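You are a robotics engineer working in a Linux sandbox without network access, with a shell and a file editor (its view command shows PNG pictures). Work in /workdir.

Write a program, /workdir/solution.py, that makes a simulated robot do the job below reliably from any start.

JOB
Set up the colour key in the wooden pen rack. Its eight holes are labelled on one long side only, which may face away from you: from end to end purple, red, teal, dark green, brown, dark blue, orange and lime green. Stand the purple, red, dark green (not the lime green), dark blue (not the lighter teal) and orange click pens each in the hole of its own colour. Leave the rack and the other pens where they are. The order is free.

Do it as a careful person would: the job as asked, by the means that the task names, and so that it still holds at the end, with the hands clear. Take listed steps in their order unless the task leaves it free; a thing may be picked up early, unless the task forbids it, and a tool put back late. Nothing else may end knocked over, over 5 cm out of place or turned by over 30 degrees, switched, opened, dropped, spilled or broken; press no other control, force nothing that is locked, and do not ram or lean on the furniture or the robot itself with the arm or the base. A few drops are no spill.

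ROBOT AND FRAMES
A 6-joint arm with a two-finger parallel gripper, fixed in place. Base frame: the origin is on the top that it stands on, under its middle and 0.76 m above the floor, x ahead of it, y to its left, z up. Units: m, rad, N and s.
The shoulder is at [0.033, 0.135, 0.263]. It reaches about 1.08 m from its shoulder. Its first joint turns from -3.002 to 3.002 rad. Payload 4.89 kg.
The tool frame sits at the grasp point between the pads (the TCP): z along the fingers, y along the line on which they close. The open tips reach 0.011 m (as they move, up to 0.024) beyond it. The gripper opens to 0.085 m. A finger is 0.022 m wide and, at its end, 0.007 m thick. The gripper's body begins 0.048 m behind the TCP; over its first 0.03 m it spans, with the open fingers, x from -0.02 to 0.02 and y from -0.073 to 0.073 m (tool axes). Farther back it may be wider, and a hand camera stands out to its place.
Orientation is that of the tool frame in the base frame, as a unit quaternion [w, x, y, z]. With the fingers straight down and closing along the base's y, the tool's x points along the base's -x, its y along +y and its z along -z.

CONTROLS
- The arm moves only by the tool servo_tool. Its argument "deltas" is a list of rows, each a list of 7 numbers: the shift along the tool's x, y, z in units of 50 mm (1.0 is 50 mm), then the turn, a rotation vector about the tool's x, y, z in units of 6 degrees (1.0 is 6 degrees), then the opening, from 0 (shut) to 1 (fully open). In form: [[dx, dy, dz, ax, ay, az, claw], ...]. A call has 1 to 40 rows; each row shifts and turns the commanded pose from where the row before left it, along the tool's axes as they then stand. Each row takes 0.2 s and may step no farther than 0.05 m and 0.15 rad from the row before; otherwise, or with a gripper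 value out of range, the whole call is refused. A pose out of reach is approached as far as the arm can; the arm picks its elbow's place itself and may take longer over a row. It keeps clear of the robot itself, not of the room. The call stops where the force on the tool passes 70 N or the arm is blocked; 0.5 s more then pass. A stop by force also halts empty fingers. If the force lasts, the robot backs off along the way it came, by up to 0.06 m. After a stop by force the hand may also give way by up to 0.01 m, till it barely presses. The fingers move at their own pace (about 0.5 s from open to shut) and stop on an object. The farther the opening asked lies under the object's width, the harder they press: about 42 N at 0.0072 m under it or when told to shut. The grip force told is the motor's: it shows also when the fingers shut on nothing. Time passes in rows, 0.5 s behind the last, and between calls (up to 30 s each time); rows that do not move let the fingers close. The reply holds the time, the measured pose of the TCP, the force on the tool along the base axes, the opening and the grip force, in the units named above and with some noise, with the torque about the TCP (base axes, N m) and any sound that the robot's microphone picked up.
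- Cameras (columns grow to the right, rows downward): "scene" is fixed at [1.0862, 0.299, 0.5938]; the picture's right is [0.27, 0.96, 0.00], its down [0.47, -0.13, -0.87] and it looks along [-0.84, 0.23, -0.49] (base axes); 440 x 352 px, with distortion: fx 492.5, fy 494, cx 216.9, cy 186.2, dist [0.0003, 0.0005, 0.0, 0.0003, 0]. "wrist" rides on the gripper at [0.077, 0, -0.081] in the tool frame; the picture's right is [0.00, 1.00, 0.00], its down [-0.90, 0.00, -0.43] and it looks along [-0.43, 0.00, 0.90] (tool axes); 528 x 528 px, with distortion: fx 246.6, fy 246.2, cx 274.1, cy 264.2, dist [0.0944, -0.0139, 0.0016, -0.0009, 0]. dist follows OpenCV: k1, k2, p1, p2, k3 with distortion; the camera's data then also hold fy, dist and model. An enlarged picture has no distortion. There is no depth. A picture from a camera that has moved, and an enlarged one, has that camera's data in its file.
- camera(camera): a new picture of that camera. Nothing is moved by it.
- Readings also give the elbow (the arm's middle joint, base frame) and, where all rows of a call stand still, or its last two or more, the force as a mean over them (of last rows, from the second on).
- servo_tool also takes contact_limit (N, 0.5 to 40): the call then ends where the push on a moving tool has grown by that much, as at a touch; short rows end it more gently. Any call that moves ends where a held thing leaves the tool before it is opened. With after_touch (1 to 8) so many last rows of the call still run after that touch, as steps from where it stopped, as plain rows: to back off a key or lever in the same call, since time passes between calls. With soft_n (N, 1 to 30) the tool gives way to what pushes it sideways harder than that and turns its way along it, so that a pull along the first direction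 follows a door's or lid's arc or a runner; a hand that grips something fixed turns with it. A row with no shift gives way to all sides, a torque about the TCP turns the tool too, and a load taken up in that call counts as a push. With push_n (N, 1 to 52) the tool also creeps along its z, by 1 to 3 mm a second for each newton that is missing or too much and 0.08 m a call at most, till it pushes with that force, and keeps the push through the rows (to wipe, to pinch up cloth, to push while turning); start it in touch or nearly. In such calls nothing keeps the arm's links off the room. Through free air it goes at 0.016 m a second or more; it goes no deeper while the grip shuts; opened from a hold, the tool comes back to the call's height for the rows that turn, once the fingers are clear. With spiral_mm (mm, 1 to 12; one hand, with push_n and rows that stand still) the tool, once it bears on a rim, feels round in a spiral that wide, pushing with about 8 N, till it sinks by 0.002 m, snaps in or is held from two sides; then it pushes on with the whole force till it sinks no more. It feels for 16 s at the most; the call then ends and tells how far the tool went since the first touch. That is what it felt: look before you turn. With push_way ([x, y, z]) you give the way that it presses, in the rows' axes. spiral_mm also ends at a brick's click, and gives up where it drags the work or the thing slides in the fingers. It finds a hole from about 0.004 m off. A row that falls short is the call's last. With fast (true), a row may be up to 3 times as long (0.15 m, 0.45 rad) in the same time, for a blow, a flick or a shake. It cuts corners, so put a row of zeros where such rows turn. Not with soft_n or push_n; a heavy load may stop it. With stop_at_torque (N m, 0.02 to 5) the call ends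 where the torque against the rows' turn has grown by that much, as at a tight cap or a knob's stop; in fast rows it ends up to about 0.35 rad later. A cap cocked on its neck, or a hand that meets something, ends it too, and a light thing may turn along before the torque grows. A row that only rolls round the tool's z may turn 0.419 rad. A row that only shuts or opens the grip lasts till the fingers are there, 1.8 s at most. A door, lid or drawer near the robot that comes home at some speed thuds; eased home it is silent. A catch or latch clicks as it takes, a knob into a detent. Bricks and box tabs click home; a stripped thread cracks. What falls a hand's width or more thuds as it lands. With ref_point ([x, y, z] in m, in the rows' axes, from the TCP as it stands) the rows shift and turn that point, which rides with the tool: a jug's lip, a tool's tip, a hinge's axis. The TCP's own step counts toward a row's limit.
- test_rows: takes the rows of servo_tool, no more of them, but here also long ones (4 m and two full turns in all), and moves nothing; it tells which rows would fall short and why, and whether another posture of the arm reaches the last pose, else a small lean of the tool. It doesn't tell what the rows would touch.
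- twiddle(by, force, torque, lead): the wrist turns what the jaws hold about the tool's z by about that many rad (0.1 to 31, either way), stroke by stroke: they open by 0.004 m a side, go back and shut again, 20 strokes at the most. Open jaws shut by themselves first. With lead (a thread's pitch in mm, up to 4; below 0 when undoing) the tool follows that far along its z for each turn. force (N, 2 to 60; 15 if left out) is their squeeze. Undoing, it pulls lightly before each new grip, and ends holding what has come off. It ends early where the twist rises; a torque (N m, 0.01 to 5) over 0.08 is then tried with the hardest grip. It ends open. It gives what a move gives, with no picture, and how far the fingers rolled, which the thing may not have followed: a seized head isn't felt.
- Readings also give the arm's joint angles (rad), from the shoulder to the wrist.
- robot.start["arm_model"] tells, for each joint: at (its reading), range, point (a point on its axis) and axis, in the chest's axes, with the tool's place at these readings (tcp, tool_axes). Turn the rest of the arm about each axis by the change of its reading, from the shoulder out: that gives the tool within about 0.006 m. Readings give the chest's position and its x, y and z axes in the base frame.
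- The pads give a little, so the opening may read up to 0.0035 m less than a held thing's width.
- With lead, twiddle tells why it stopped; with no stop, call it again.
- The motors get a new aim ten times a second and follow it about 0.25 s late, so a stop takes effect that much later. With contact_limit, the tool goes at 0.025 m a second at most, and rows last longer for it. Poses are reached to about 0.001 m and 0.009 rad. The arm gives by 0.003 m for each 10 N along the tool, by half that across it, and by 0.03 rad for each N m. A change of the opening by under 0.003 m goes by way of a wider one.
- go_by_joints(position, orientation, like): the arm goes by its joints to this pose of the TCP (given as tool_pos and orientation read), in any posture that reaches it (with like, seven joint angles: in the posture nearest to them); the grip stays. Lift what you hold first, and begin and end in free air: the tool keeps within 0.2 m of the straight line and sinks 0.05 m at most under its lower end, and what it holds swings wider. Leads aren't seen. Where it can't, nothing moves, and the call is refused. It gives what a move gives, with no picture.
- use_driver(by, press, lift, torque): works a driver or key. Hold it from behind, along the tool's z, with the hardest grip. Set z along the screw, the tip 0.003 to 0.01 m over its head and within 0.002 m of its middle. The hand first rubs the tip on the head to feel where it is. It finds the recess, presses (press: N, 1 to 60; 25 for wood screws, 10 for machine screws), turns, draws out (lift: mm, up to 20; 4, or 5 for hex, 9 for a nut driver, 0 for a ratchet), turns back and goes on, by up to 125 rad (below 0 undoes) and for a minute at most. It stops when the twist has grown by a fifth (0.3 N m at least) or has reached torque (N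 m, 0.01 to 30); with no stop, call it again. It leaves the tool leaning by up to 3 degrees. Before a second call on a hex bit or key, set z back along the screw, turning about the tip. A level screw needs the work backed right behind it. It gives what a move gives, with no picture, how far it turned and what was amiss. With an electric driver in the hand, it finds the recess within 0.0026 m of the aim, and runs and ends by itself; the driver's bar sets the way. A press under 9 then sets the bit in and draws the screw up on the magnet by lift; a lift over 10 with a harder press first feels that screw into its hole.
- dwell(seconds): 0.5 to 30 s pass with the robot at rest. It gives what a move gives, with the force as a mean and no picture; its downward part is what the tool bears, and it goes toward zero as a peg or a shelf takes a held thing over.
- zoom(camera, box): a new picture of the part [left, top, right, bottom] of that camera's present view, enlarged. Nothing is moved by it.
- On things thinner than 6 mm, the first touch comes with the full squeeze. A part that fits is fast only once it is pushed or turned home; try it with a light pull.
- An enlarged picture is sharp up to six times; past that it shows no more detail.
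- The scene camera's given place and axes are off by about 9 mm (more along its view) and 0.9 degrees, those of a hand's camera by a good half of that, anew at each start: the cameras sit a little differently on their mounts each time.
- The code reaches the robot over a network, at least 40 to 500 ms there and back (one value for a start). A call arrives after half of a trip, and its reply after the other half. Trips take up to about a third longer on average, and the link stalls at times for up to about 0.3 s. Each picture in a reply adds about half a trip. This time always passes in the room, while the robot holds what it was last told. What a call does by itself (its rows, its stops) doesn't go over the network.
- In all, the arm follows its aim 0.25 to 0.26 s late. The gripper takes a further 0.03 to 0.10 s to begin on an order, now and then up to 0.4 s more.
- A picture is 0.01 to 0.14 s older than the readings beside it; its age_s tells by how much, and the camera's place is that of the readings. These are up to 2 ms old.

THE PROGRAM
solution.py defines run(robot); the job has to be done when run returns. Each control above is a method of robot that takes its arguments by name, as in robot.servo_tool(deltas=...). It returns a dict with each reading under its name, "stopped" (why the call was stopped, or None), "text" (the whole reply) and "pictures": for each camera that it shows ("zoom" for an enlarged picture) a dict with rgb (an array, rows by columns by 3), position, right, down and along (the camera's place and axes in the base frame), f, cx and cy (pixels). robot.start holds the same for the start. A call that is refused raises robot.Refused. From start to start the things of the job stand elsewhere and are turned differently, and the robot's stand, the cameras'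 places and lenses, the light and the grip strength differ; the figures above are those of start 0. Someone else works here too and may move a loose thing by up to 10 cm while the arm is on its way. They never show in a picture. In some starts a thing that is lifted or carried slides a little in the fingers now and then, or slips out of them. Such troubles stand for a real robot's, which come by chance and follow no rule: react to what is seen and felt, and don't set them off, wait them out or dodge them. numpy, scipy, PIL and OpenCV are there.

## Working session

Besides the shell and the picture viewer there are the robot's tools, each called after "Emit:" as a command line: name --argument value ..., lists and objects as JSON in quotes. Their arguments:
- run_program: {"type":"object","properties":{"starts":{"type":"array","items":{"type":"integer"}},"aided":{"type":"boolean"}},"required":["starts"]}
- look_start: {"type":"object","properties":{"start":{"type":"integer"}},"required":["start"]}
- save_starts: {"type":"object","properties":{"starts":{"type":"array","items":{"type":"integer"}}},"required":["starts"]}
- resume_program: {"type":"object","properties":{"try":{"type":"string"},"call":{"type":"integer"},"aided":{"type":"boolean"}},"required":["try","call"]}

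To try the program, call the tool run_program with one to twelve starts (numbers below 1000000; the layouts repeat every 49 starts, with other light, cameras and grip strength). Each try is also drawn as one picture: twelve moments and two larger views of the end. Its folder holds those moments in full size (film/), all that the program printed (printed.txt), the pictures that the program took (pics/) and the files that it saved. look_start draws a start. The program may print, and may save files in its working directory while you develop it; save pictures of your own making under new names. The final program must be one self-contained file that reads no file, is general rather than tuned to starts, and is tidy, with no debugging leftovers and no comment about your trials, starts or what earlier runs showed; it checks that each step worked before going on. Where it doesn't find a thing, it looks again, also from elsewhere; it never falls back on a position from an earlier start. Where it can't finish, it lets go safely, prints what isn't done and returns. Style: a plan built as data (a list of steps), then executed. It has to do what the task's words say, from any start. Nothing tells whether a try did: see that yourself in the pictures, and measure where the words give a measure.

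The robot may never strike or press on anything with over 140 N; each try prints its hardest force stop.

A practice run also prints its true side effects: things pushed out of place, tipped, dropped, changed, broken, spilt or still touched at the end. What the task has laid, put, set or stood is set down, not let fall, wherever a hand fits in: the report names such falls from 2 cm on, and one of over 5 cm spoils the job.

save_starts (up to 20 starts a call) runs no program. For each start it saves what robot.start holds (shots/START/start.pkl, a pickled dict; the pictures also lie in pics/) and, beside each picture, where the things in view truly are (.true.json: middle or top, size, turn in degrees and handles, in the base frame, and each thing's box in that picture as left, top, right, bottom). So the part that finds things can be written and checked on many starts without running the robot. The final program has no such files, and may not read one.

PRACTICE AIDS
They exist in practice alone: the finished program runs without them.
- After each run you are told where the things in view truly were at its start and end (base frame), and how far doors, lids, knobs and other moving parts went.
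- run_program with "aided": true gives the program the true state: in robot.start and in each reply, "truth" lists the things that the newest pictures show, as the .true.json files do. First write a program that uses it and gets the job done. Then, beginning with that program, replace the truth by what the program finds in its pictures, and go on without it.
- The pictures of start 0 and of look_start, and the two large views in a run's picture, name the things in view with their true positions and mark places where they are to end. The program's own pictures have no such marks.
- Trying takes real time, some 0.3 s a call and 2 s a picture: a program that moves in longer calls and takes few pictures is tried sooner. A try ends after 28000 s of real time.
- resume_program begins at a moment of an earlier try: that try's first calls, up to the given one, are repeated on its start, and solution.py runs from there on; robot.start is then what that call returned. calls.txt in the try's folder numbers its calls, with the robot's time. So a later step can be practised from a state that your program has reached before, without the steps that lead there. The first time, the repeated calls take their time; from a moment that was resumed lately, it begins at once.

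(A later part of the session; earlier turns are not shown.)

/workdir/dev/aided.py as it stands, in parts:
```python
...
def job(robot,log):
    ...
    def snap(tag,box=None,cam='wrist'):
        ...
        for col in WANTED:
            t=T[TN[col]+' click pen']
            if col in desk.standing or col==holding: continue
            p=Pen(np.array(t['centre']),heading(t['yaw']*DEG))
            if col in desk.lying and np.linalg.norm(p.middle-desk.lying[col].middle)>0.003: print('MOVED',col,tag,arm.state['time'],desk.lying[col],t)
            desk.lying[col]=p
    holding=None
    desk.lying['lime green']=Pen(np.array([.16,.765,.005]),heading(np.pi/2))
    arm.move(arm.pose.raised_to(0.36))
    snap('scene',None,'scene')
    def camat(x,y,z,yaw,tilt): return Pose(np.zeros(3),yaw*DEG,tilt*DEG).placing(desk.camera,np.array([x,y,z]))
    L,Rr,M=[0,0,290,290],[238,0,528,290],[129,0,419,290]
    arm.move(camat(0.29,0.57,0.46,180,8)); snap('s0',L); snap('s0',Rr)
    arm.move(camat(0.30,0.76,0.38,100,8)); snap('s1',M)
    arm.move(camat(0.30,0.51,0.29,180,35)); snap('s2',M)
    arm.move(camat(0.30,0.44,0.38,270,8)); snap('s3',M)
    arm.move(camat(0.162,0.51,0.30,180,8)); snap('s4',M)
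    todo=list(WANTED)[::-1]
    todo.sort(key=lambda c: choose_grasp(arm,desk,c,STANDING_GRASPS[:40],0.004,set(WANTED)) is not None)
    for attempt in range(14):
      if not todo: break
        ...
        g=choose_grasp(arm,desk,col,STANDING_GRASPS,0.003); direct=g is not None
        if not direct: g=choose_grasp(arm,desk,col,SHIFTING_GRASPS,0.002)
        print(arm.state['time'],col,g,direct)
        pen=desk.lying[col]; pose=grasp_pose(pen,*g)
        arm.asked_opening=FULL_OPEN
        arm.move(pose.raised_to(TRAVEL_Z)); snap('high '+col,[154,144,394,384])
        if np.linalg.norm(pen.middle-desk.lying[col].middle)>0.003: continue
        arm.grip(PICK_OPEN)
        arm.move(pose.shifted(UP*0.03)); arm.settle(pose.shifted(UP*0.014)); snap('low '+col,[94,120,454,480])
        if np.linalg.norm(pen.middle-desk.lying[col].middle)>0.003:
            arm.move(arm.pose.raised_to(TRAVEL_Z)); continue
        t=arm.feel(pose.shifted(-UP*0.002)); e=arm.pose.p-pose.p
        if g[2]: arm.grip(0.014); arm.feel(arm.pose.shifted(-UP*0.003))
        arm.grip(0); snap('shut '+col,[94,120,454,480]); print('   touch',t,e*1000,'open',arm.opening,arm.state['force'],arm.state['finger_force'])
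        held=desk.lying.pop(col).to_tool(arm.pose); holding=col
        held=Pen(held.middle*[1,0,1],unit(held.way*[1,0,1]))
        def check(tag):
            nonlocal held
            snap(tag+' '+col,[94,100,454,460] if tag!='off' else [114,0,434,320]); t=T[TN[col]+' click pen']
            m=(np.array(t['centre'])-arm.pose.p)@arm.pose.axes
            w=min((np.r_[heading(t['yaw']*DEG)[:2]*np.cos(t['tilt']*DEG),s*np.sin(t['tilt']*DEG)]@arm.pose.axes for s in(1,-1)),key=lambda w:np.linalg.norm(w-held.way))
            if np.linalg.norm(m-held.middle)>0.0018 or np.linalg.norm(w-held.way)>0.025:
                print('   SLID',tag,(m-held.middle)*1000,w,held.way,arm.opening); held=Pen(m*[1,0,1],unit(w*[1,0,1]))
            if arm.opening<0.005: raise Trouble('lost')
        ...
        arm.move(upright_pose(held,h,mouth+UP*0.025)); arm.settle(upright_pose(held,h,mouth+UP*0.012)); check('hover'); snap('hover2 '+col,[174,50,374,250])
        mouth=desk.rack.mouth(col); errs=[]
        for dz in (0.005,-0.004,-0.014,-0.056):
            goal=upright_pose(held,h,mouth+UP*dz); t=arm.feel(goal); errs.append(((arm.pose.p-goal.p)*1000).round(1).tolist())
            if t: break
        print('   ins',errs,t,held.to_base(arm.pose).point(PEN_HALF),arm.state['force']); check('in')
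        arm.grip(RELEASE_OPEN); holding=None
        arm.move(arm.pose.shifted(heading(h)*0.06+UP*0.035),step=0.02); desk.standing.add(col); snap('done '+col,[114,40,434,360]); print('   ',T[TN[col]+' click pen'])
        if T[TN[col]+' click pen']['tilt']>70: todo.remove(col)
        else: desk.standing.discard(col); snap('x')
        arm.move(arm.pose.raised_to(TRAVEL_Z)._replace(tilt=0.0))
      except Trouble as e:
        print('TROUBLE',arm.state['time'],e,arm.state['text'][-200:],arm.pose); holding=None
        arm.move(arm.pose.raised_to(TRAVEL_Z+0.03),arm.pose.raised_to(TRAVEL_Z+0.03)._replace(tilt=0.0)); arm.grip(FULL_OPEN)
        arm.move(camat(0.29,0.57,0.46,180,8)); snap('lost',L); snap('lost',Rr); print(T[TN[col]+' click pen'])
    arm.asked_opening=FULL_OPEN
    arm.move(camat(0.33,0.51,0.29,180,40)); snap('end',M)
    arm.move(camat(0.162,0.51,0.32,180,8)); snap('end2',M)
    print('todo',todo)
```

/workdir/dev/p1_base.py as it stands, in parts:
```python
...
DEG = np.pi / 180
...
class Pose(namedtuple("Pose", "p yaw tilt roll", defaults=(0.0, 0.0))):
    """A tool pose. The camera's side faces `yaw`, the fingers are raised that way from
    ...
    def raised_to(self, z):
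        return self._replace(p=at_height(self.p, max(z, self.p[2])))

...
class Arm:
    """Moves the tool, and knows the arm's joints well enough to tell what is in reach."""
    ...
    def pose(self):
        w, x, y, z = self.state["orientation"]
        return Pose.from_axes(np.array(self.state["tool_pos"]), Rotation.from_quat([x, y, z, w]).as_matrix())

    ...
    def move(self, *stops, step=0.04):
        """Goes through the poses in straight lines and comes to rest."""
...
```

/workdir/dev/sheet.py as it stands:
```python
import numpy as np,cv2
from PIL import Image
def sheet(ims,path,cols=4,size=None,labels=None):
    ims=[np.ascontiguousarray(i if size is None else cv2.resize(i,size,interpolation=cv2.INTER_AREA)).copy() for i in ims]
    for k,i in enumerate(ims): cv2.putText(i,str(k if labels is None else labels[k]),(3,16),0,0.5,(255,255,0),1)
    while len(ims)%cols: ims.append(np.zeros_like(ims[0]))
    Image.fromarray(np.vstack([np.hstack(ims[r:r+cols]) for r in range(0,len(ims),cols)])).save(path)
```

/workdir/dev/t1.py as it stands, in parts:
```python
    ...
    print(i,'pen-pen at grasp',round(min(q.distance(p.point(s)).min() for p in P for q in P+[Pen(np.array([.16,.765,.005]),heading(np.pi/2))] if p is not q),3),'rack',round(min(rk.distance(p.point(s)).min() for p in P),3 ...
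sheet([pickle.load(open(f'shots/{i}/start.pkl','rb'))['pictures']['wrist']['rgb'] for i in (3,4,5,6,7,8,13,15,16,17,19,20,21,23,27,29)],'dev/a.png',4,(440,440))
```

Emit:
run_program --starts '[1,5]' --aided true

```text
start 1: the program ran to its end; ended at 238 s after 166 calls; force stops 0; side effects: none; picture: runs/006_start1/film.png
truly, at the start (base frame, m): orange click pen middle [0.238, 0.473, 0.005], turned -80.0 degrees; orange rack hole top [0.162, 0.575, 0.01], turned 90.0 degrees; blue click pen middle [0.384, 0.444, 0.005], turned 31.0 degrees; blue rack hole top [0.162, 0.549, 0.01], turned 90.0 degrees; green click pen middle [0.364, 0.757, 0.005], turned -44.0 degrees; green rack hole top [0.162, 0.497, 0.01], turned 90.0 degrees; red click pen middle [0.383, 0.601, 0.005], turned -41.0 degrees; red rack hole top [0.163, 0.445, 0.01], turned 90.0 degrees; purple click pen middle [0.268, 0.369, 0.005], turned -177.0 degrees; purple rack hole top [0.163, 0.419, 0.01], turned 90.0 degrees; blue pen clip middle [0.345, 0.421, 0.012], turned to -0.0 degrees (shut 0.0, open 9.0); purple pen clip middle [0.313, 0.371, 0.012], turned to -0.0 degrees (shut 0.0, open 9.0); purple pen button middle [0.332, 0.372, 0.005], slid to -0.0 (shut 0.0, open 0.008); orange pen clip middle [0.23, 0.517, 0.012], turned to -0.0 degrees (shut 0.0, open 9.0); coaster middle [0.32, 0.29, 0.003], turned 90.0 degrees; orange pen button middle [0.226, 0.536, 0.005], slid to -0.0 (shut 0.0, open 0.008)
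truly, at the end (base frame, m): orange click pen middle [0.291, 0.641, 0.005], turned 108.0 degrees; orange rack hole top [0.162, 0.575, 0.01], turned 90.0 degrees; blue click pen middle [0.162, 0.547, 0.08], turned 88.0 degrees; blue rack hole top [0.162, 0.549, 0.01], turned 90.0 degrees; green click pen middle [0.165, 0.495, 0.08], turned 124.0 degrees; green rack hole top [0.162, 0.497, 0.01], turned 90.0 degrees; red click pen middle [0.16, 0.447, 0.077], turned -2.0 degrees; red rack hole top [0.163, 0.445, 0.01], turned 90.0 degrees; purple click pen middle [0.165, 0.42, 0.077], turned 179.0 degrees; purple rack hole top [0.163, 0.419, 0.01], turned 90.0 degrees; green pen button middle [0.166, 0.493, 0.14], slid to 0.0035 (shut 0.0, open 0.008); blue pen button middle [0.162, 0.544, 0.14], slid to 0.0035 (shut 0.0, open 0.008); green pen clip middle [0.173, 0.492, 0.124], turned to -0.0 degrees (shut 0.0, open 9.0); blue pen clip middle [0.168, 0.54, 0.124], turned to -0.0 degrees (shut 0.0, open 9.0); red pen button middle [0.158, 0.447, 0.141], slid to -0.0 (shut 0.0, open 0.008); purple pen button middle [0.17, 0.42, 0.141], slid to -0.0 (shut 0.0, open 0.008)
truly, parts that move: blue pen clip turns from 0 (shut) to 9 (open) degrees: -0 at the start, -0 to -0 on the way, -0 at the end; purple pen clip turns from 0 (shut) to 9 (open) degrees: -0 at the start, -0 to -0 on the way, -0 at the end; purple pen button slides from 0 (shut) to 8 (open) mm: -0 at the start, -0 to -0 on the way, -0 at the end; orange pen clip turns from 0 (shut) to 9 (open) degrees: -0 at the start, -0 to -0 on the way, -0 at the end; orange pen button slides from 0 (shut) to 8 (open) mm: -0 at the start, -0 to -0 on the way, -0 at the end; red pen clip turns from 0 (shut) to 9 (open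) degrees: -0 at the start, -0 to -0 on the way, -0 at the end; red pen button slides from 0 (shut) to 8 (open) mm: -0 at the start, -0 to -0 on the way, -0 at the end; blue pen button slides from 0 (shut) to 8 (open) mm: 3.5 at the start, 3.5 to 3.5 on the way, 3.5 at the end
en 0.0099 [-0.9, 0.1, 1.5] 24.7
   SLID lift [ 0.5666 -0.5255  0.0025] [ 0.9402 -0.0024  0.3406] [ 0.9278 -0.      0.373 ] 0.0099
   back -15 0.008 z 0.2
   SLID off [-1.2903 -0.3646  0.5956] [ 0.9512 -0.0128  0.3082] [ 0.9402 -0.      0.3406] 0.0099
   SLID hover [ 0.2643 -0.1767  0.356 ] [0.9698 0.0057 0.2437] [ 0.9513 -0.      0.3082] 0.0099
   ins [[-0.9, -0.1, 0.5], [-0.7, -0.2, 3.7]] True [0.1609 0.5748 0.0578] [0.5, 0.0, 2.0]
   SLID in [-0.0421 -0.5468 -0.7138] [ 0.9948 -0.0006  0.1015] [0.9698 0.     0.2437] 0.0099
    {'name': 'orange click pen', 'centre': [0.292, 0.641, 0.006], 'size': [0.134, 0.01, 0.01], 'yaw': 108.0, 'tilt': 117, 'foot_top_z': [-0.002, 0.013]}
62.3 dark blue (-0.018, 30, 0, 0) True
   touch True [ 0.9494  1.0447 -0.0846] open 0.01 [0.6, 0.0, 0.0] 25.1
   SLID lift [0.0977 0.1274 0.1727] [0.8464 0.0017 0.5326] [0.8644 0.     0.5027] 0.01
   back -40 0.0001 z 0.07
   SLID off [-0.3485  0.1398  0.7896] [0.8652 0.0007 0.5014] [0.8464 0.     0.5326] 0.01
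   ins [[0.1, 1.3, -1.2], [0.1, -0.8, -0.6], [-0.1, 0.6, -0.3], [-0.2, 0.5, 11.2]] True [0.1622 0.5495 0.0131] [0.3, -0.8, 1.1]
    {'name': 'blue click pen', 'centre': [0.162, 0.547, 0.08], 'size': [0.134, 0.01, 0.01], 'yaw': 86.0, 'tilt': 91, 'foot_top_z': [0.013, 0.147]}
102.2 dark green (-0.018, 30, 0, 0) True
   touch True [-0.0724 -0.2222  0.0154] open 0.0097 [0.3, 0.3, 1.2] 24.1
   back -15 0.008 z 0.07
   ins [[-0.5, -0.5, 0.2], [0.6, 0.8, 0.1], [0.4, -1.3, 0.1], [1.3, -0.1, 10.4]] True [0.1635 0.4971 0.0124] [-0.1, 0.2, 2.0]
    {'name': 'green click pen', 'centre': [0.165, 0.496, 0.08], 'size': [0.134, 0.01, 0.01], 'yaw': 164.0, 'tilt': 91, 'foot_top_z': [0.013, 0.147]}
142.8 red (-0.018, 30, 0, 0) True
   touch True [-1.9483 -1.432  -0.0846] open 0.01 [0.0, 0.1, 1.6] 24.6
   back -15 0.008 z 0.07
   ins [[1.6, 1.3, -0.9], [-1.1, 0.1, 0.4], [0.7, 1.6, 0.1], [-0.2, 0.4, 8.9]] True [0.1624 0.4463 0.011 ] [0.3, 0.9, 1.2]
    {'name': 'red click pen', 'centre': [0.16, 0.447, 0.077], 'size': [0.134, 0.01, 0.01], 'yaw': -6.0, 'tilt': 88, 'foot_top_z': [0.01, 0.144]}
182.7 purple (-0.018, 30, 0, 0) True
   touch True [0.7543 0.5285 0.1154] open 0.0099 [-0.6, -0.2, 2.1] 24.9
   back -40 0.0006 z 0.2
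   ins [[0.3, 0.5, 1.8], [-0.2, -0.0, -1.4], [-0.0, -0.0, 1.5], [-0.4, 0.2, 7.6]] True [0.1625 0.4198 0.0098] [-0.1, 0.5, 0.0]
    {'name': 'purple click pen', 'centre': [0.165, 0.42, 0.077], 'size': [0.134, 0.01, 0.01], 'yaw': 179.0, 'tilt': 93, 'foot_top_z': [0.01, 0.144]}
todo []

start 5: the program ran to its end; ended at 267 s after 159 calls; force stops 0; side effects: pen purple is still touched; pen purple was dropped, not set down; picture: runs/006_start5/film.png
truly, at the start (base frame, m): orange click pen middle [0.433, 0.724, 0.005], turned 98.0 degrees; orange rack hole top [0.162, 0.575, 0.01], turned 90.0 degrees; blue click pen middle [0.228, 0.571, 0.005], turned -87.0 degrees; blue rack hole top [0.162, 0.549, 0.01], turned 90.0 degrees; green click pen middle [0.26, 0.782, 0.005], turned -90.0 degrees; green rack hole top [0.162, 0.497, 0.01], turned 90.0 degrees; red click pen middle [0.334, 0.566, 0.005], turned 8.0 degrees; red rack hole top [0.163, 0.445, 0.01], turned 90.0 degrees; purple click pen middle [0.344, 0.403, 0.005], turned 145.0 degrees; purple rack hole top [0.163, 0.419, 0.01], turned 90.0 degrees; pen rack middle [0.162, 0.51, 0.029], turned 90.0 degrees; blue pen clip middle [0.226, 0.615, 0.012], turned to -0.0 degrees (shut 0.0, open 9.0); red pen clip middle [0.29, 0.559, 0.012], turned to -0.0 degrees (shut 0.0, open 9.0); red pen button middle [0.271, 0.556, 0.005], slid to -0.0 (shut 0.0, open 0.008); ruler middle [0.088, 0.55, 0.002], turned 89.0 degrees; lime green pen button middle [0.16, 0.701, 0.005], slid to -0.0 (shut 0.0, open 0.008)
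truly, at the end (base frame, m): orange click pen middle [0.145, 0.63, 0.007], turned -178.0 degrees; orange rack hole top [0.161, 0.575, 0.01], turned 90.0 degrees; blue click pen middle [0.165, 0.554, 0.079], turned -129.0 degrees; blue rack hole top [0.161, 0.549, 0.01], turned 90.0 degrees; green click pen middle [0.237, 0.488, 0.005], turned 104.0 degrees; green rack hole top [0.161, 0.497, 0.01], turned 90.0 degrees; red click pen middle [0.157, 0.441, 0.076], turned 44.0 degrees; red rack hole top [0.161, 0.445, 0.01], turned 90.0 degrees; purple click pen middle [0.077, 0.318, 0.204], turned -146.0 degrees; purple rack hole top [0.161, 0.419, 0.01], turned 90.0 degrees; purple pen clip middle [0.11, 0.348, 0.211], turned to -0.0 degrees (shut 0.0, open 9.0); purple pen button middle [0.129, 0.352, 0.218], slid to -0.0 (shut 0.0, open 0.008); red pen clip middle [0.158, 0.432, 0.121], turned to -0.0 degrees (shut 0.0, open 9.0); dial middle [-0.06, 0.31, 0.048], turned to 0.0 degrees (shut 0.0, open 355.0); kitchen timer middle [-0.06, 0.31, 0.017], turned 100.0 degrees; teal click pen middle [0.1, 0.185, 0.005], turned 90.0 degrees
truly, parts that move: blue pen clip turns from 0 (shut) to 9 (open) degrees: -0 at the start, -0 to -0 on the way, -0 at the end; red pen clip turns from 0 (shut) to 9 (open) degrees: -0 at the start, -0 to -0 on the way, -0 at the end; red pen button slides from 0 (shut) to 8 (open) mm: -0 at the start, -0 to -0 on the way, -0 at the end; lime green pen button slides from 0 (shut) to 8 (open) mm: -0 at the start, -0 to -0 on the way, -0 at the end; orange pen clip turns from 0 (shut) to 9 (open) degrees: -0 at the start, -0 to -0 on the way, -0 at the end; orange pen button slides from 0 (shut) to 8 (open) mm: -0 at the start, -0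 to -0 on the way, -0 at the end; blue pen button slides from 0 (shut) to 8 (open) mm: 3.5 at the start, 3.5 to 3.5 on the way, 3.5 at the end; green pen clip turns from 0 (shut) to 9 (open) degrees: -0 at the start, -0 to -0 on the way, -0 at the end
58084344657), tilt=np.float64(0.5279371930595435), roll=np.float64(0.00305369021635007))
Traceback (most recent call last):
  File "solution.py", line 439, in job
    arm.move(off._replace(tilt=0.0,p=at_height(off.p+heading(h)*0.07,max(z,0.12))),off); check('off')
    ~~~~~~~~^^^^^^^^^^^^^^^^^^^^^^^^^^^^^^^^^^^^^^^^^^^^^^^^^^^^^^^^^^^^^^^^^^^^^^^^^^^
  File "solution.py", line 264, in move
    if not self._send(path[1:], rest=3):
           ~~~~~~~~~~^^^^^^^^^^^^^^^^^^
  File "solution.py", line 240, in _send
    raise Trouble("the way is out of the arm's reach")
<run_path>.Trouble: the way is out of the arm's reach

During handling of the above exception, another exception occurred:

Traceback (most recent call last):
  File "solution.py", line 367, in run
    try: job(robot,log)
         ~~~^^^^^^^^^^^
  File "solution.py", line 454, in job
    arm.move(arm.pose.raised_to(TRAVEL_Z+0.03),arm.pose.raised_to(TRAVEL_Z+0.03)._replace(tilt=0.0)); arm.grip(FULL_OPEN)
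    ~~~~~~~~^^^^^^^^^^^^^^^^^^^^^^^^^^^^^^^^^^^^^^^^^^^^^^^^^^^^^^^^^^^^^^^^^^^^^^^^^^^^^^^^^^^^^^^^
  File "solution.py", line 265, in move
    raise Trouble(self.state["stopped"])
<run_path>.Trouble: stopped in row 5: the arm was blocked (upper arm on something outside); the commanded pose is now the measured one
Traceback (most recent call last):
  File "solution.py", line 439, in job
    arm.move(off._replace(tilt=0.0,p=at_height(off.p+heading(h)*0.07,max(z,0.12))),off); check('off')
    ~~~~~~~~^^^^^^^^^^^^^^^^^^^^^^^^^^^^^^^^^^^^^^^^^^^^^^^^^^^^^^^^^^^^^^^^^^^^^^^^^^^
  File "solution.py", line 264, in move
    if not self._send(path[1:], rest=3):
           ~~~~~~~~~~^^^^^^^^^^^^^^^^^^
  File "solution.py", line 240, in _send
    raise Trouble("the way is out of the arm's reach")
<run_path>.Trouble: the way is out of the arm's reach

During handling of the above exception, another exception occurred:

Traceback (most recent call last):
  File "solution.py", line 367, in run
    try: job(robot,log)
         ~~~^^^^^^^^^^^
  File "solution.py", line 454, in job
    arm.move(arm.pose.raised_to(TRAVEL_Z+0.03),arm.pose.raised_to(TRAVEL_Z+0.03)._replace(tilt=0.0)); arm.grip(FULL_OPEN)
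    ~~~~~~~~^^^^^^^^^^^^^^^^^^^^^^^^^^^^^^^^^^^^^^^^^^^^^^^^^^^^^^^^^^^^^^^^^^^^^^^^^^^^^^^^^^^^^^^^
  File "solution.py", line 265, in move
    raise Trouble(self.state["stopped"])
<run_path>.Trouble: stopped in row 5: the arm was blocked (upper arm on something outside); the commanded pose is now the measured one
```

```bash
cd /workdir; head -4 runs/006_start1/printed.txt | cut -c1-220; echo; grep -v "^  File\|^    [a-z~^]" runs/006_start5/printed.txt | head -42 | cut -c1-200; python3 -c "
import pickle,sys;sys.path.insert(0,'dev')
from sheet import *
L=pickle.load(open('runs/006_start1/log.pkl','rb'))[:17]
L+=pickle.load(open('runs/006_start5/log.pkl','rb'))[-3:]
sheet([c['pic']['rgb'] for c in L],'dev/a.png',5,(360,360),[c['tag'] for c in L])
"
```

```text
19.7 orange (-0.018, 22, -5, 0) True
   touch True [ 0.5478  0.6166 -0.2415] open 0.0099 [-0.9, 0.1, 1.5] 24.7
   SLID lift [ 0.5666 -0.5255  0.0025] [ 0.9402 -0.0024  0.3406] [ 0.9278 -0.      0.373 ] 0.0099
   back -15 0.008 z 0.2

21.3 dark blue (-0.024, 30, -5, -5) True
   touch True [-0.1197  0.2302 -0.2534] open 0.01 [0.5, -1.0, 0.2] 44.5
   SLID lift [ 0.2886 -0.3697 -0.3224] [ 0.875  -0.0192  0.4838] [ 0.8666 -0.      0.499 ] 0.01
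   back -15 0.008 z 0.2
   SLID off [-0.9465 -0.2189  0.1185] [0.8931 0.0148 0.4495] [ 0.8752 -0.      0.4838] 0.01
   SLID hover [ 0.3755 -0.4399  0.1002] [0.9155 0.0141 0.4021] [0.8932 0.     0.4496] 0.01
   ins [[0.5, -0.0, -0.4], [1.1, 0.4, 3.6]] True [0.163  0.5494 0.0576] [0.6, 1.0, 1.1]
   SLID in [-0.4842 -0.4704  0.1665] [0.9531 0.0112 0.3024] [0.9156 0.     0.4021] 0.01
    {'name': 'blue click pen', 'centre': [0.192, 0.539, 0.104], 'size': [0.134, 0.01, 0.01], 'yaw': 162.0, 'tilt': 119, 'foot_top_z': [0.044, 0.164]}
62.8 dark green (-0.012, 22, 5, 5) True
   touch True [-0.6146 -0.122  -0.3415] open 0.01 [-0.5, 0.5, 0.5] 45.2
   SLID lift [-0.6817 -0.3814  0.0199] [ 0.9464 -0.0018  0.3231] [0.9288 0.     0.3706] 0.01
   back -15 0.008 z 0.07
   SLID off [0.9514 0.4151 1.8952] [ 0.954  -0.0095  0.2996] [ 0.9464 -0.      0.3231] 0.01
   SLID hover [ 0.0766 -0.0786 -0.2442] [ 0.972  -0.0065  0.2348] [ 0.9541 -0.      0.2996] 0.01
   ins [[-0.4, -0.4, 2.8]] True [0.1639 0.4966 0.0652] [0.6, -0.6, -0.1]
   SLID in [-0.9115 -0.1408  0.2242] [0.9905 0.0092 0.1374] [ 0.972  -0.      0.2348] 0.01
MOVED purple done dark green 100.8 Pen(middle=array([0.344, 0.403, 0.005]), way=array([-0.8192,  0.5736,  0.    ])) {'name': 'purple click pen', 'centre': [0.338, 0.394, 0.005], 'size': [0.134, 0.01, 
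    {'name': 'green click pen', 'centre': [0.237, 0.488, 0.005], 'size': [0.134, 0.01, 0.01], 'yaw': 104.0, 'tilt': 107, 'foot_top_z': [-0.001, 0.011]}
104.6 orange (-0.018, 30, 0, 0) True
   touch True [-0.6494  1.0745  0.2154] open 0.0099 [0.0, -1.4, 1.0] 44.5
   SLID lift [-0.2121  0.2108  0.3431] [ 0.8844 -0.0159  0.4664] [ 0.8677 -0.      0.4971] 0.0099
   back 40 0.0011 z 0.07
   SLID off [ 0.0709 -0.3747 -0.1551] [0.8983 0.0172 0.4391] [ 0.8845 -0.      0.4665] 0.0099
   SLID hover [ 0.4854 -0.5935  0.1678] [0.9261 0.008  0.3772] [0.8984 0.     0.4392] 0.0099
   ins [[0.7, -0.5, 0.9], [-0.4, 0.0, 3.5]] True [0.1614 0.5752 0.0575] [0.1, -0.2, 0.9]
   SLID in [-0.3064  0.4452 -0.4679] [0.9697 0.0054 0.2443] [0.9261 0.     0.3772] 0.0099
    {'name': 'orange click pen', 'centre': [0.145, 0.63, 0.007], 'size': [0.134, 0.01, 0.01], 'yaw': -178.0, 'tilt': 115, 'foot_top_z': [-0.001, 0.015]}
156.5 red (-0.018, 30, 0, 0) True
   touch True [0.2745 1.1494 0.1154] open 0.01 [-0.2, 0.4, 1.0] 44.7
   back -15 0.008 z 0.07
   ins [[-1.2, -0.1, 0.4], [0.7, 0.0, -0.1], [0.1, 0.3, -1.0], [-1.3, 0.2, 8.5]] True [0.1613 0.4453 0.0106] [0.3, -0.7, 0.5]
    {'name': 'red click pen', 'centre': [0.161, 0.442, 0.077], 'size': [0.134, 0.01, 0.01], 'yaw': 72.0, 'tilt': 90, 'foot_top_z': [0.01, 0.144]}
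200.1 purple (-0.018, 30, 0, 0) True
   touch True [ 0.0289 -0.1568  0.1154] open 0.0104 [0.8, 0.7, 0.4] 45.0
   SLID lift [-0.5431  0.3878 -0.2438] [-0.7784  0.0003  0.6278] [0.8641 0.     0.5033] 0.0104
   back 40 0.004 z 0.07
   SLID off [ 0.3802 -0.1594  0.9028] [-0.9514 -0.0041  0.3079] [-0.7784  0.      0.6278] 0.0104
TROUBLE 236.0 a pose is out of the arm's reach -2.882]
elbow: [0.1078, 0.3572, 0.4876]
joints allow a turn about the tool's z of: [5.934, -0.175]
chest position: [-0.0001, 0.0, 0.263]
```

View /workdir/dev/a.png

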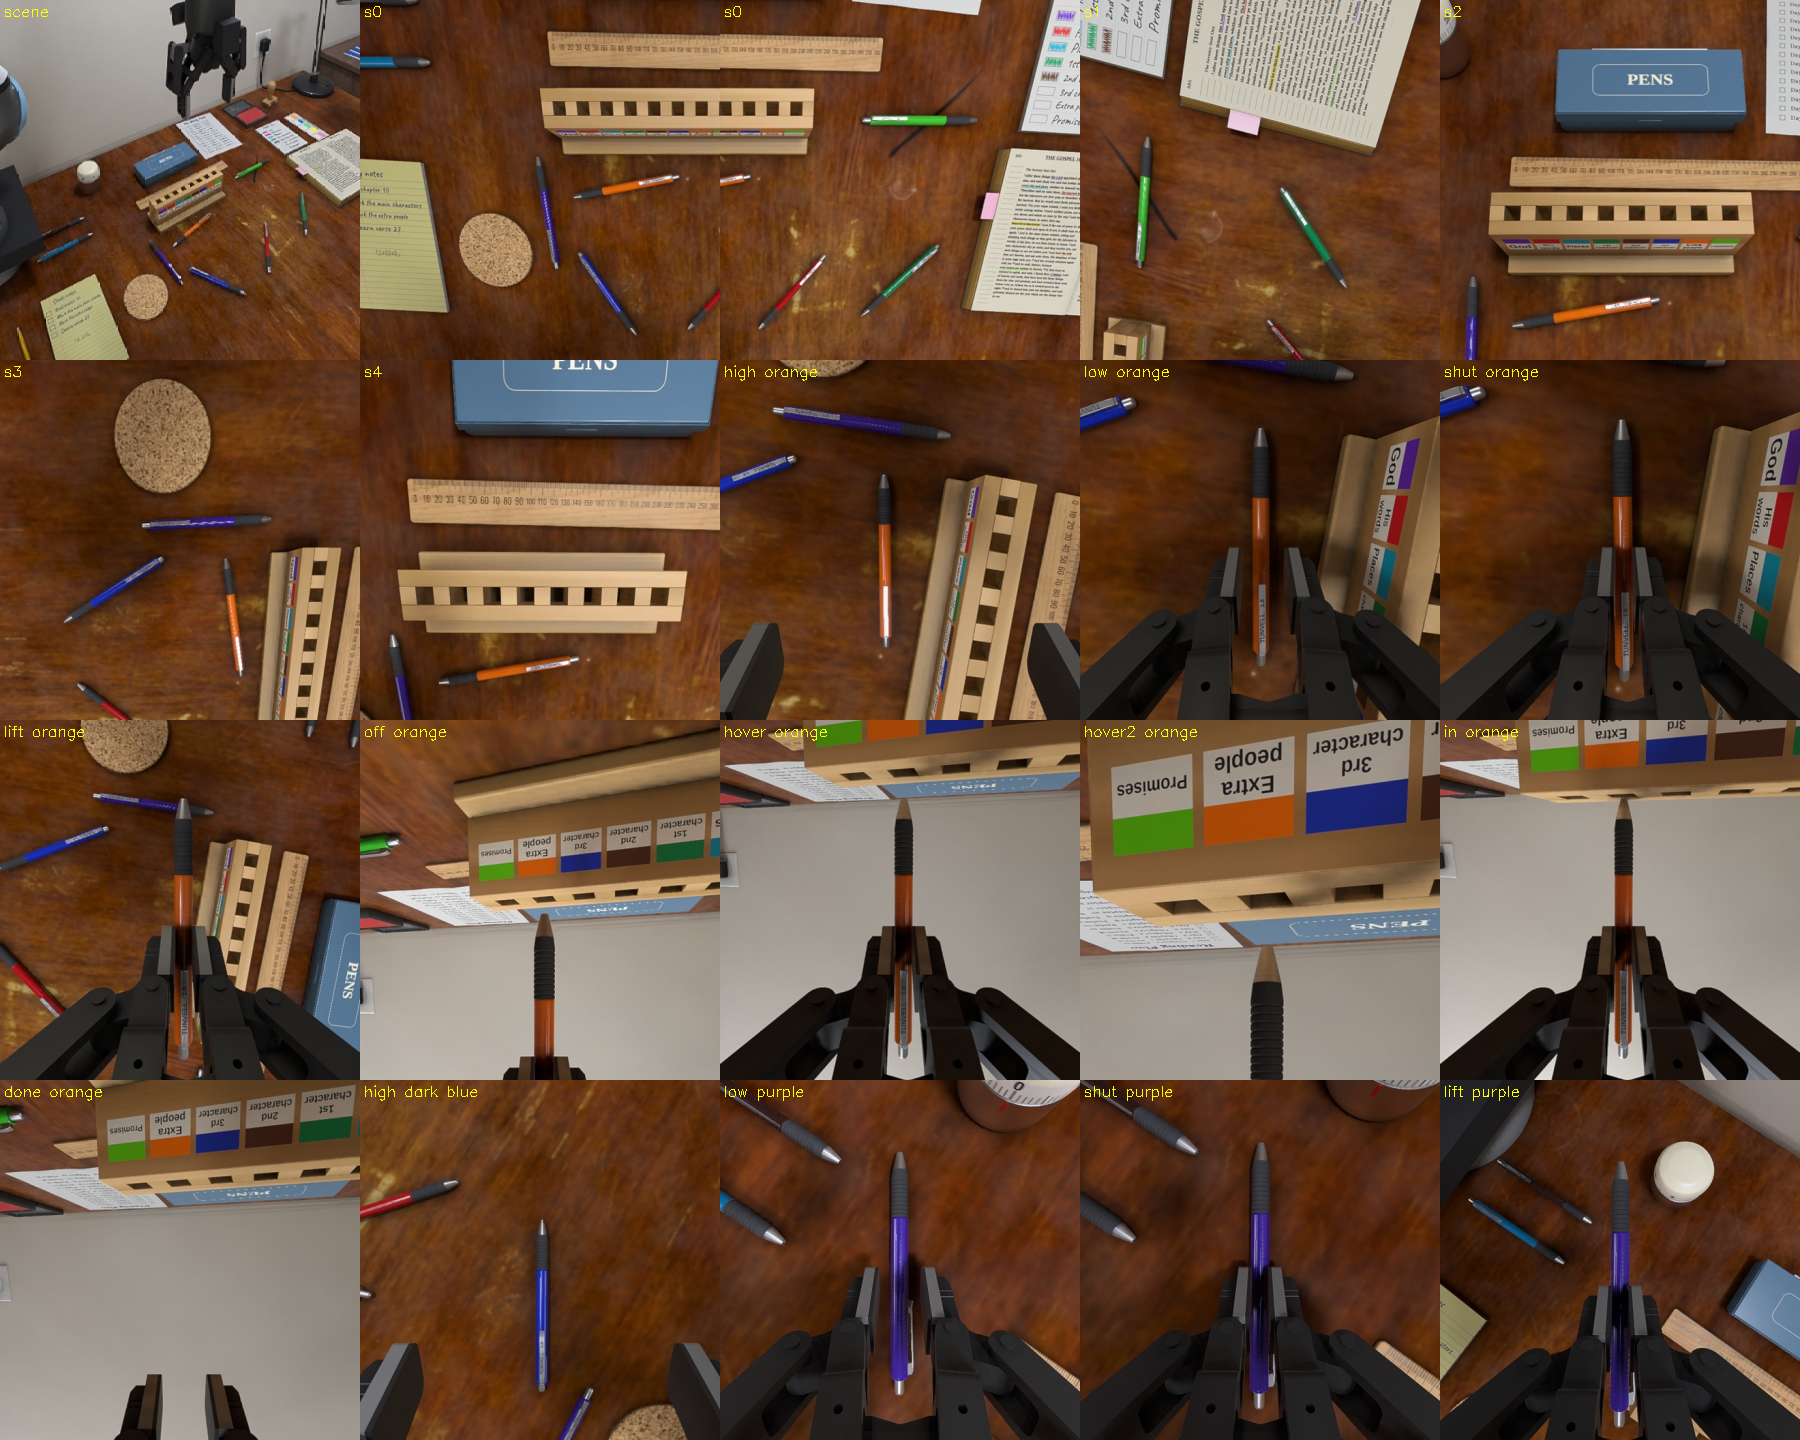

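View /workdir/runs/006_start5/film.png

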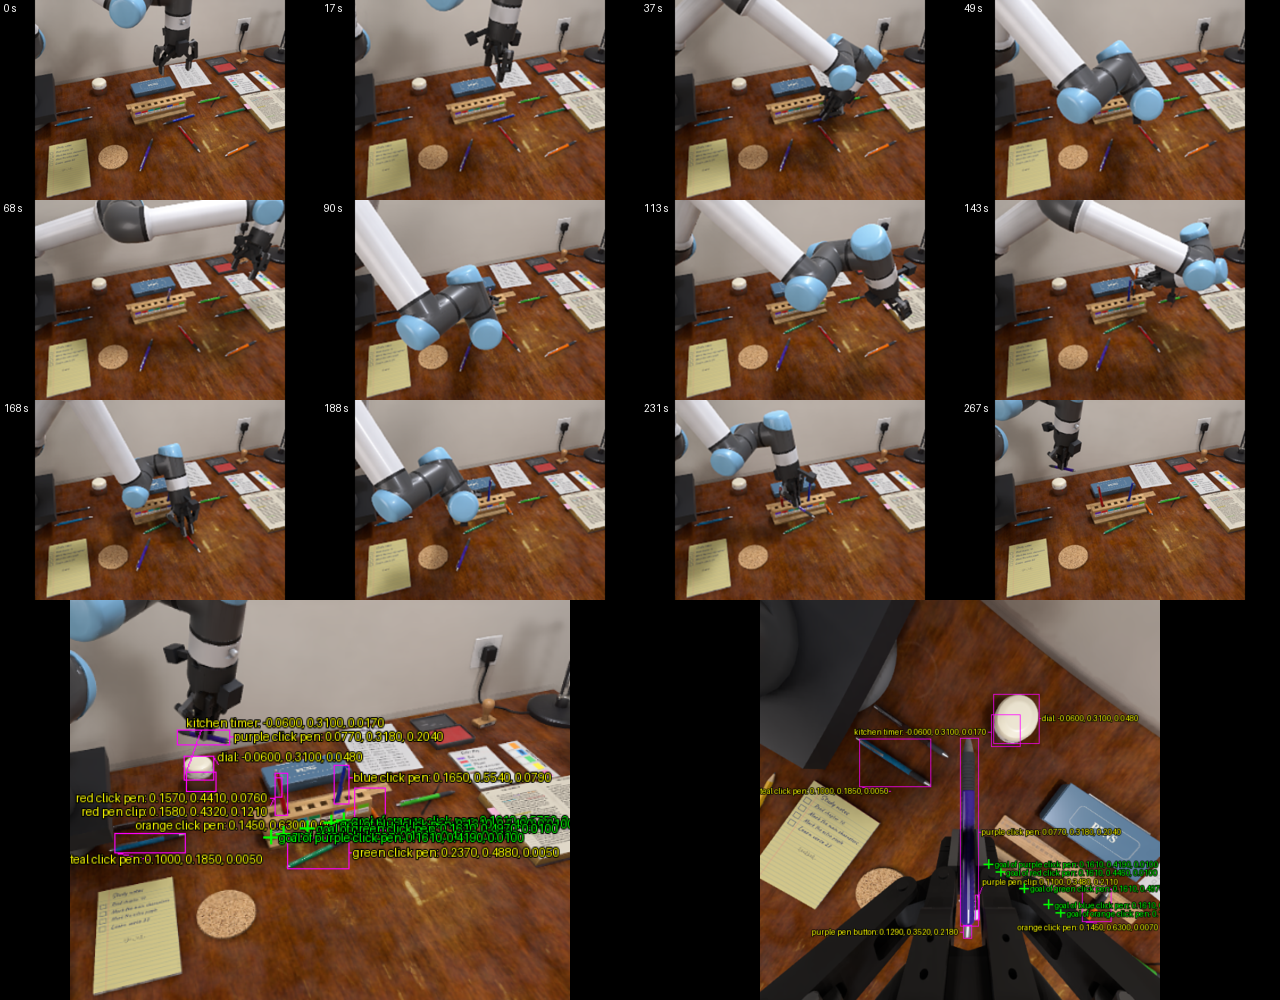

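```bash
cd /workdir; cat > dev/t2.py <<'E'
import sys,pickle,time; sys.path.insert(0,'dev')
from p1_base import *
np.set_printoptions(precision=1,suppress=True,linewidth=150)
TN={'purple':'purple','red':'red','dark green':'green','dark blue':'blue','orange':'orange'}
class R: pass
r=R(); r.start=pickle.load(open(f'shots/0/start.pkl','rb')); a=Arm(r)
for d in sys.argv[1:]:
  print('\n',d,end='')
  for c in pickle.load(open(d+'/log.pkl','rb')):
    a.state=c['state']; tag,_,col=c['tag'].partition(' ')
    if tag in('shut','lift','off','hover','in'):
        T={t['name']:t for t in c['truth']}; t=T[TN[col]+' click pen']; b=T.get(TN[col]+' pen button')
        m=(np.array(t['centre'])-a.pose.p)@a.pose.axes*1000
        if tag=='shut': m0=m; print('\n',col,end=': ')
        w=np.array(b['axis'])@a.pose.axes if b else None
        print(tag,(m-m0)[[0,2]],None if w is None else round(np.arctan2(w[2],w[0])/DEG,1),end=' | ')
  print(c['state']['joint angles'],c['state']['elbow'])
E
python3 dev/t2.py runs/006_start1 runs/006_start5
```

```text
 runs/006_start1
 orange: shut [0. 0.] 21.9 | lift [0.6 0. ] 21.9 | off [-0.7  0.6] 22.1 | hover [-0.5  1. ] 21.7 | in [-0.5  0.2] 22.0 | 
 dark blue: shut [0. 0.] 30.2 | lift [0.1 0.2] 30.2 | off [-0.3  1. ] 29.7 | hover [-0.4  1.3] 30.2 | in [0.  0.7] 30.2 | 
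 dark green: shut [0. 0.] 29.8 | lift [-0.4  0. ] 29.8 | off [-0.5 -0.4] 30.0 | hover [-0.3  0.5] 29.7 | in [-0.8  0.4] 29.6 | 
 red: shut [0. 0.] 30.0 | lift [0.5 0.1] 30.0 | off [0.3 0.2] 30.1 | hover [0.7 0.5] 30.3 | in [0.6 1.1] 29.9 | 
 purple: shut [0. 0.] 30.1 | lift [-0.6 -0.5] 30.1 | off [-0.7  0.7] 30.1 | hover [-0.3  0.8] 30.1 | in [-0.6  0.6] 29.7 | [0.953, 0.227, 0.0, 1.883, 2.035, 1.454, 0.951] [0.1093, 0.0839, 0.6773]

 runs/006_start5
 dark blue: shut [0. 0.] 29.9 | lift [ 0.3 -0.3] 29.9 | off [-0.7 -0.2] 29.9 | hover [-0.3 -0.1] 29.8 | in [-0.8  0.1] 29.7 | 
 dark green: shut [0. 0.] 21.8 | lift [-0.7  0. ] 21.9 | off [0.3 1.9] 21.8 | hover [0.3 1.7] 21.6 | in [-0.6  1.9] 21.5 | 
 orange: shut [0. 0.] 29.8 | lift [-0.2  0.3] 29.8 | off [-0.1  0.2] 29.6 | hover [0.3 0.4] 29.8 | in [ 0.  -0.1] 29.9 | 
 red: shut [0. 0.] 30.1 | lift [0.6 0.9] 30.1 | off [0.4 0.2] 29.8 | hover [0.6 0.5] 30.3 | in [ 0.8 -0.2] 29.9 | 
 purple: shut [0. 0.] 30.2 | lift [-0.5 -0.2] 30.1 | off [-0.2  0.7] None | 
 purple: shut [0. 0.] 30.2 | lift [-0.   0.1] 30.2 | [0.929, -0.026, 0.0, 2.229, 1.7, 1.408, 0.291] [0.0472, -0.0036, 0.6897]
```

```bash
cd /workdir; python3 - <<'E'
import pickle
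print(sorted([(s['elbow'][0],s['elbow'][1],s['joint angles'][0],s['joint angles'][1]) for s in (pickle.load(open(f'shots/{i}/start.pkl','rb')) for i in range(30))])[:10])
s=open('dev/aided.py').read()
a=s.index("            w=min((np.r_"); b=s.index("            if np.linalg.norm(m-held.middle)>0.0018")
s=s[:a]+"            b=[x for x in log[-1]['truth'] if x['name']==TN[col]+' pen button']; w=np.array(b[0]['axis'])@arm.pose.axes if b else held.way\n"+s[b:]
s=s.replace("[94,100,454,460] if tag!='off' else [114,0,434,320]","[74,80,474,480]").replace("[94,120,454,480]","[74,80,474,480]")
s=s.replace("if T[TN[col]+' click pen']['tilt']>70","if T[TN[col]+' click pen']['centre'][2]>0.07")
s=s.replace("    arm.move(arm.pose.raised_to(0.36))\n    snap('scene',None,'scene')\n","")
s=s.replace("snap('s0',L); snap('s0',Rr)","snap('s0',L); snap('s0',Rr); snap('scene',None,'scene')")
s=s.replace("    print('todo',todo)","""    print('todo',todo)
    if abs(robot.start['tool_pos'][0]-0.0648)<1e-3:
        arm.move(Pose(np.array([0.4,0.5,0.35]),200*DEG,0),Pose(np.array([0.35,0.45,0.45]),200*DEG,85*DEG)); snap('up')""")
open('dev/aided.py','w').write(s)
E
cat dev/p1_base.py dev/p3_desk.py dev/aided.py > solution.py
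```

```text
[(0.0059, -0.0114, 0.33, -0.131), (0.0084, -0.0381, 0.761, -0.14), (0.0102, -0.0059, 0.269, -0.122), (0.0463, -0.0051, 0.831, -0.033), (0.0488, 0.003, 0.576, -0.023), (0.0496, 0.0043, 0.483, -0.019), (0.0525, 0.1398, 1.571, 0.326), (0.0526, 0.0345, 1.611, 0.082), (0.0545, 0.0916, 1.569, 0.215), (0.066, 0.0085, 0.639, 0.021)]
```

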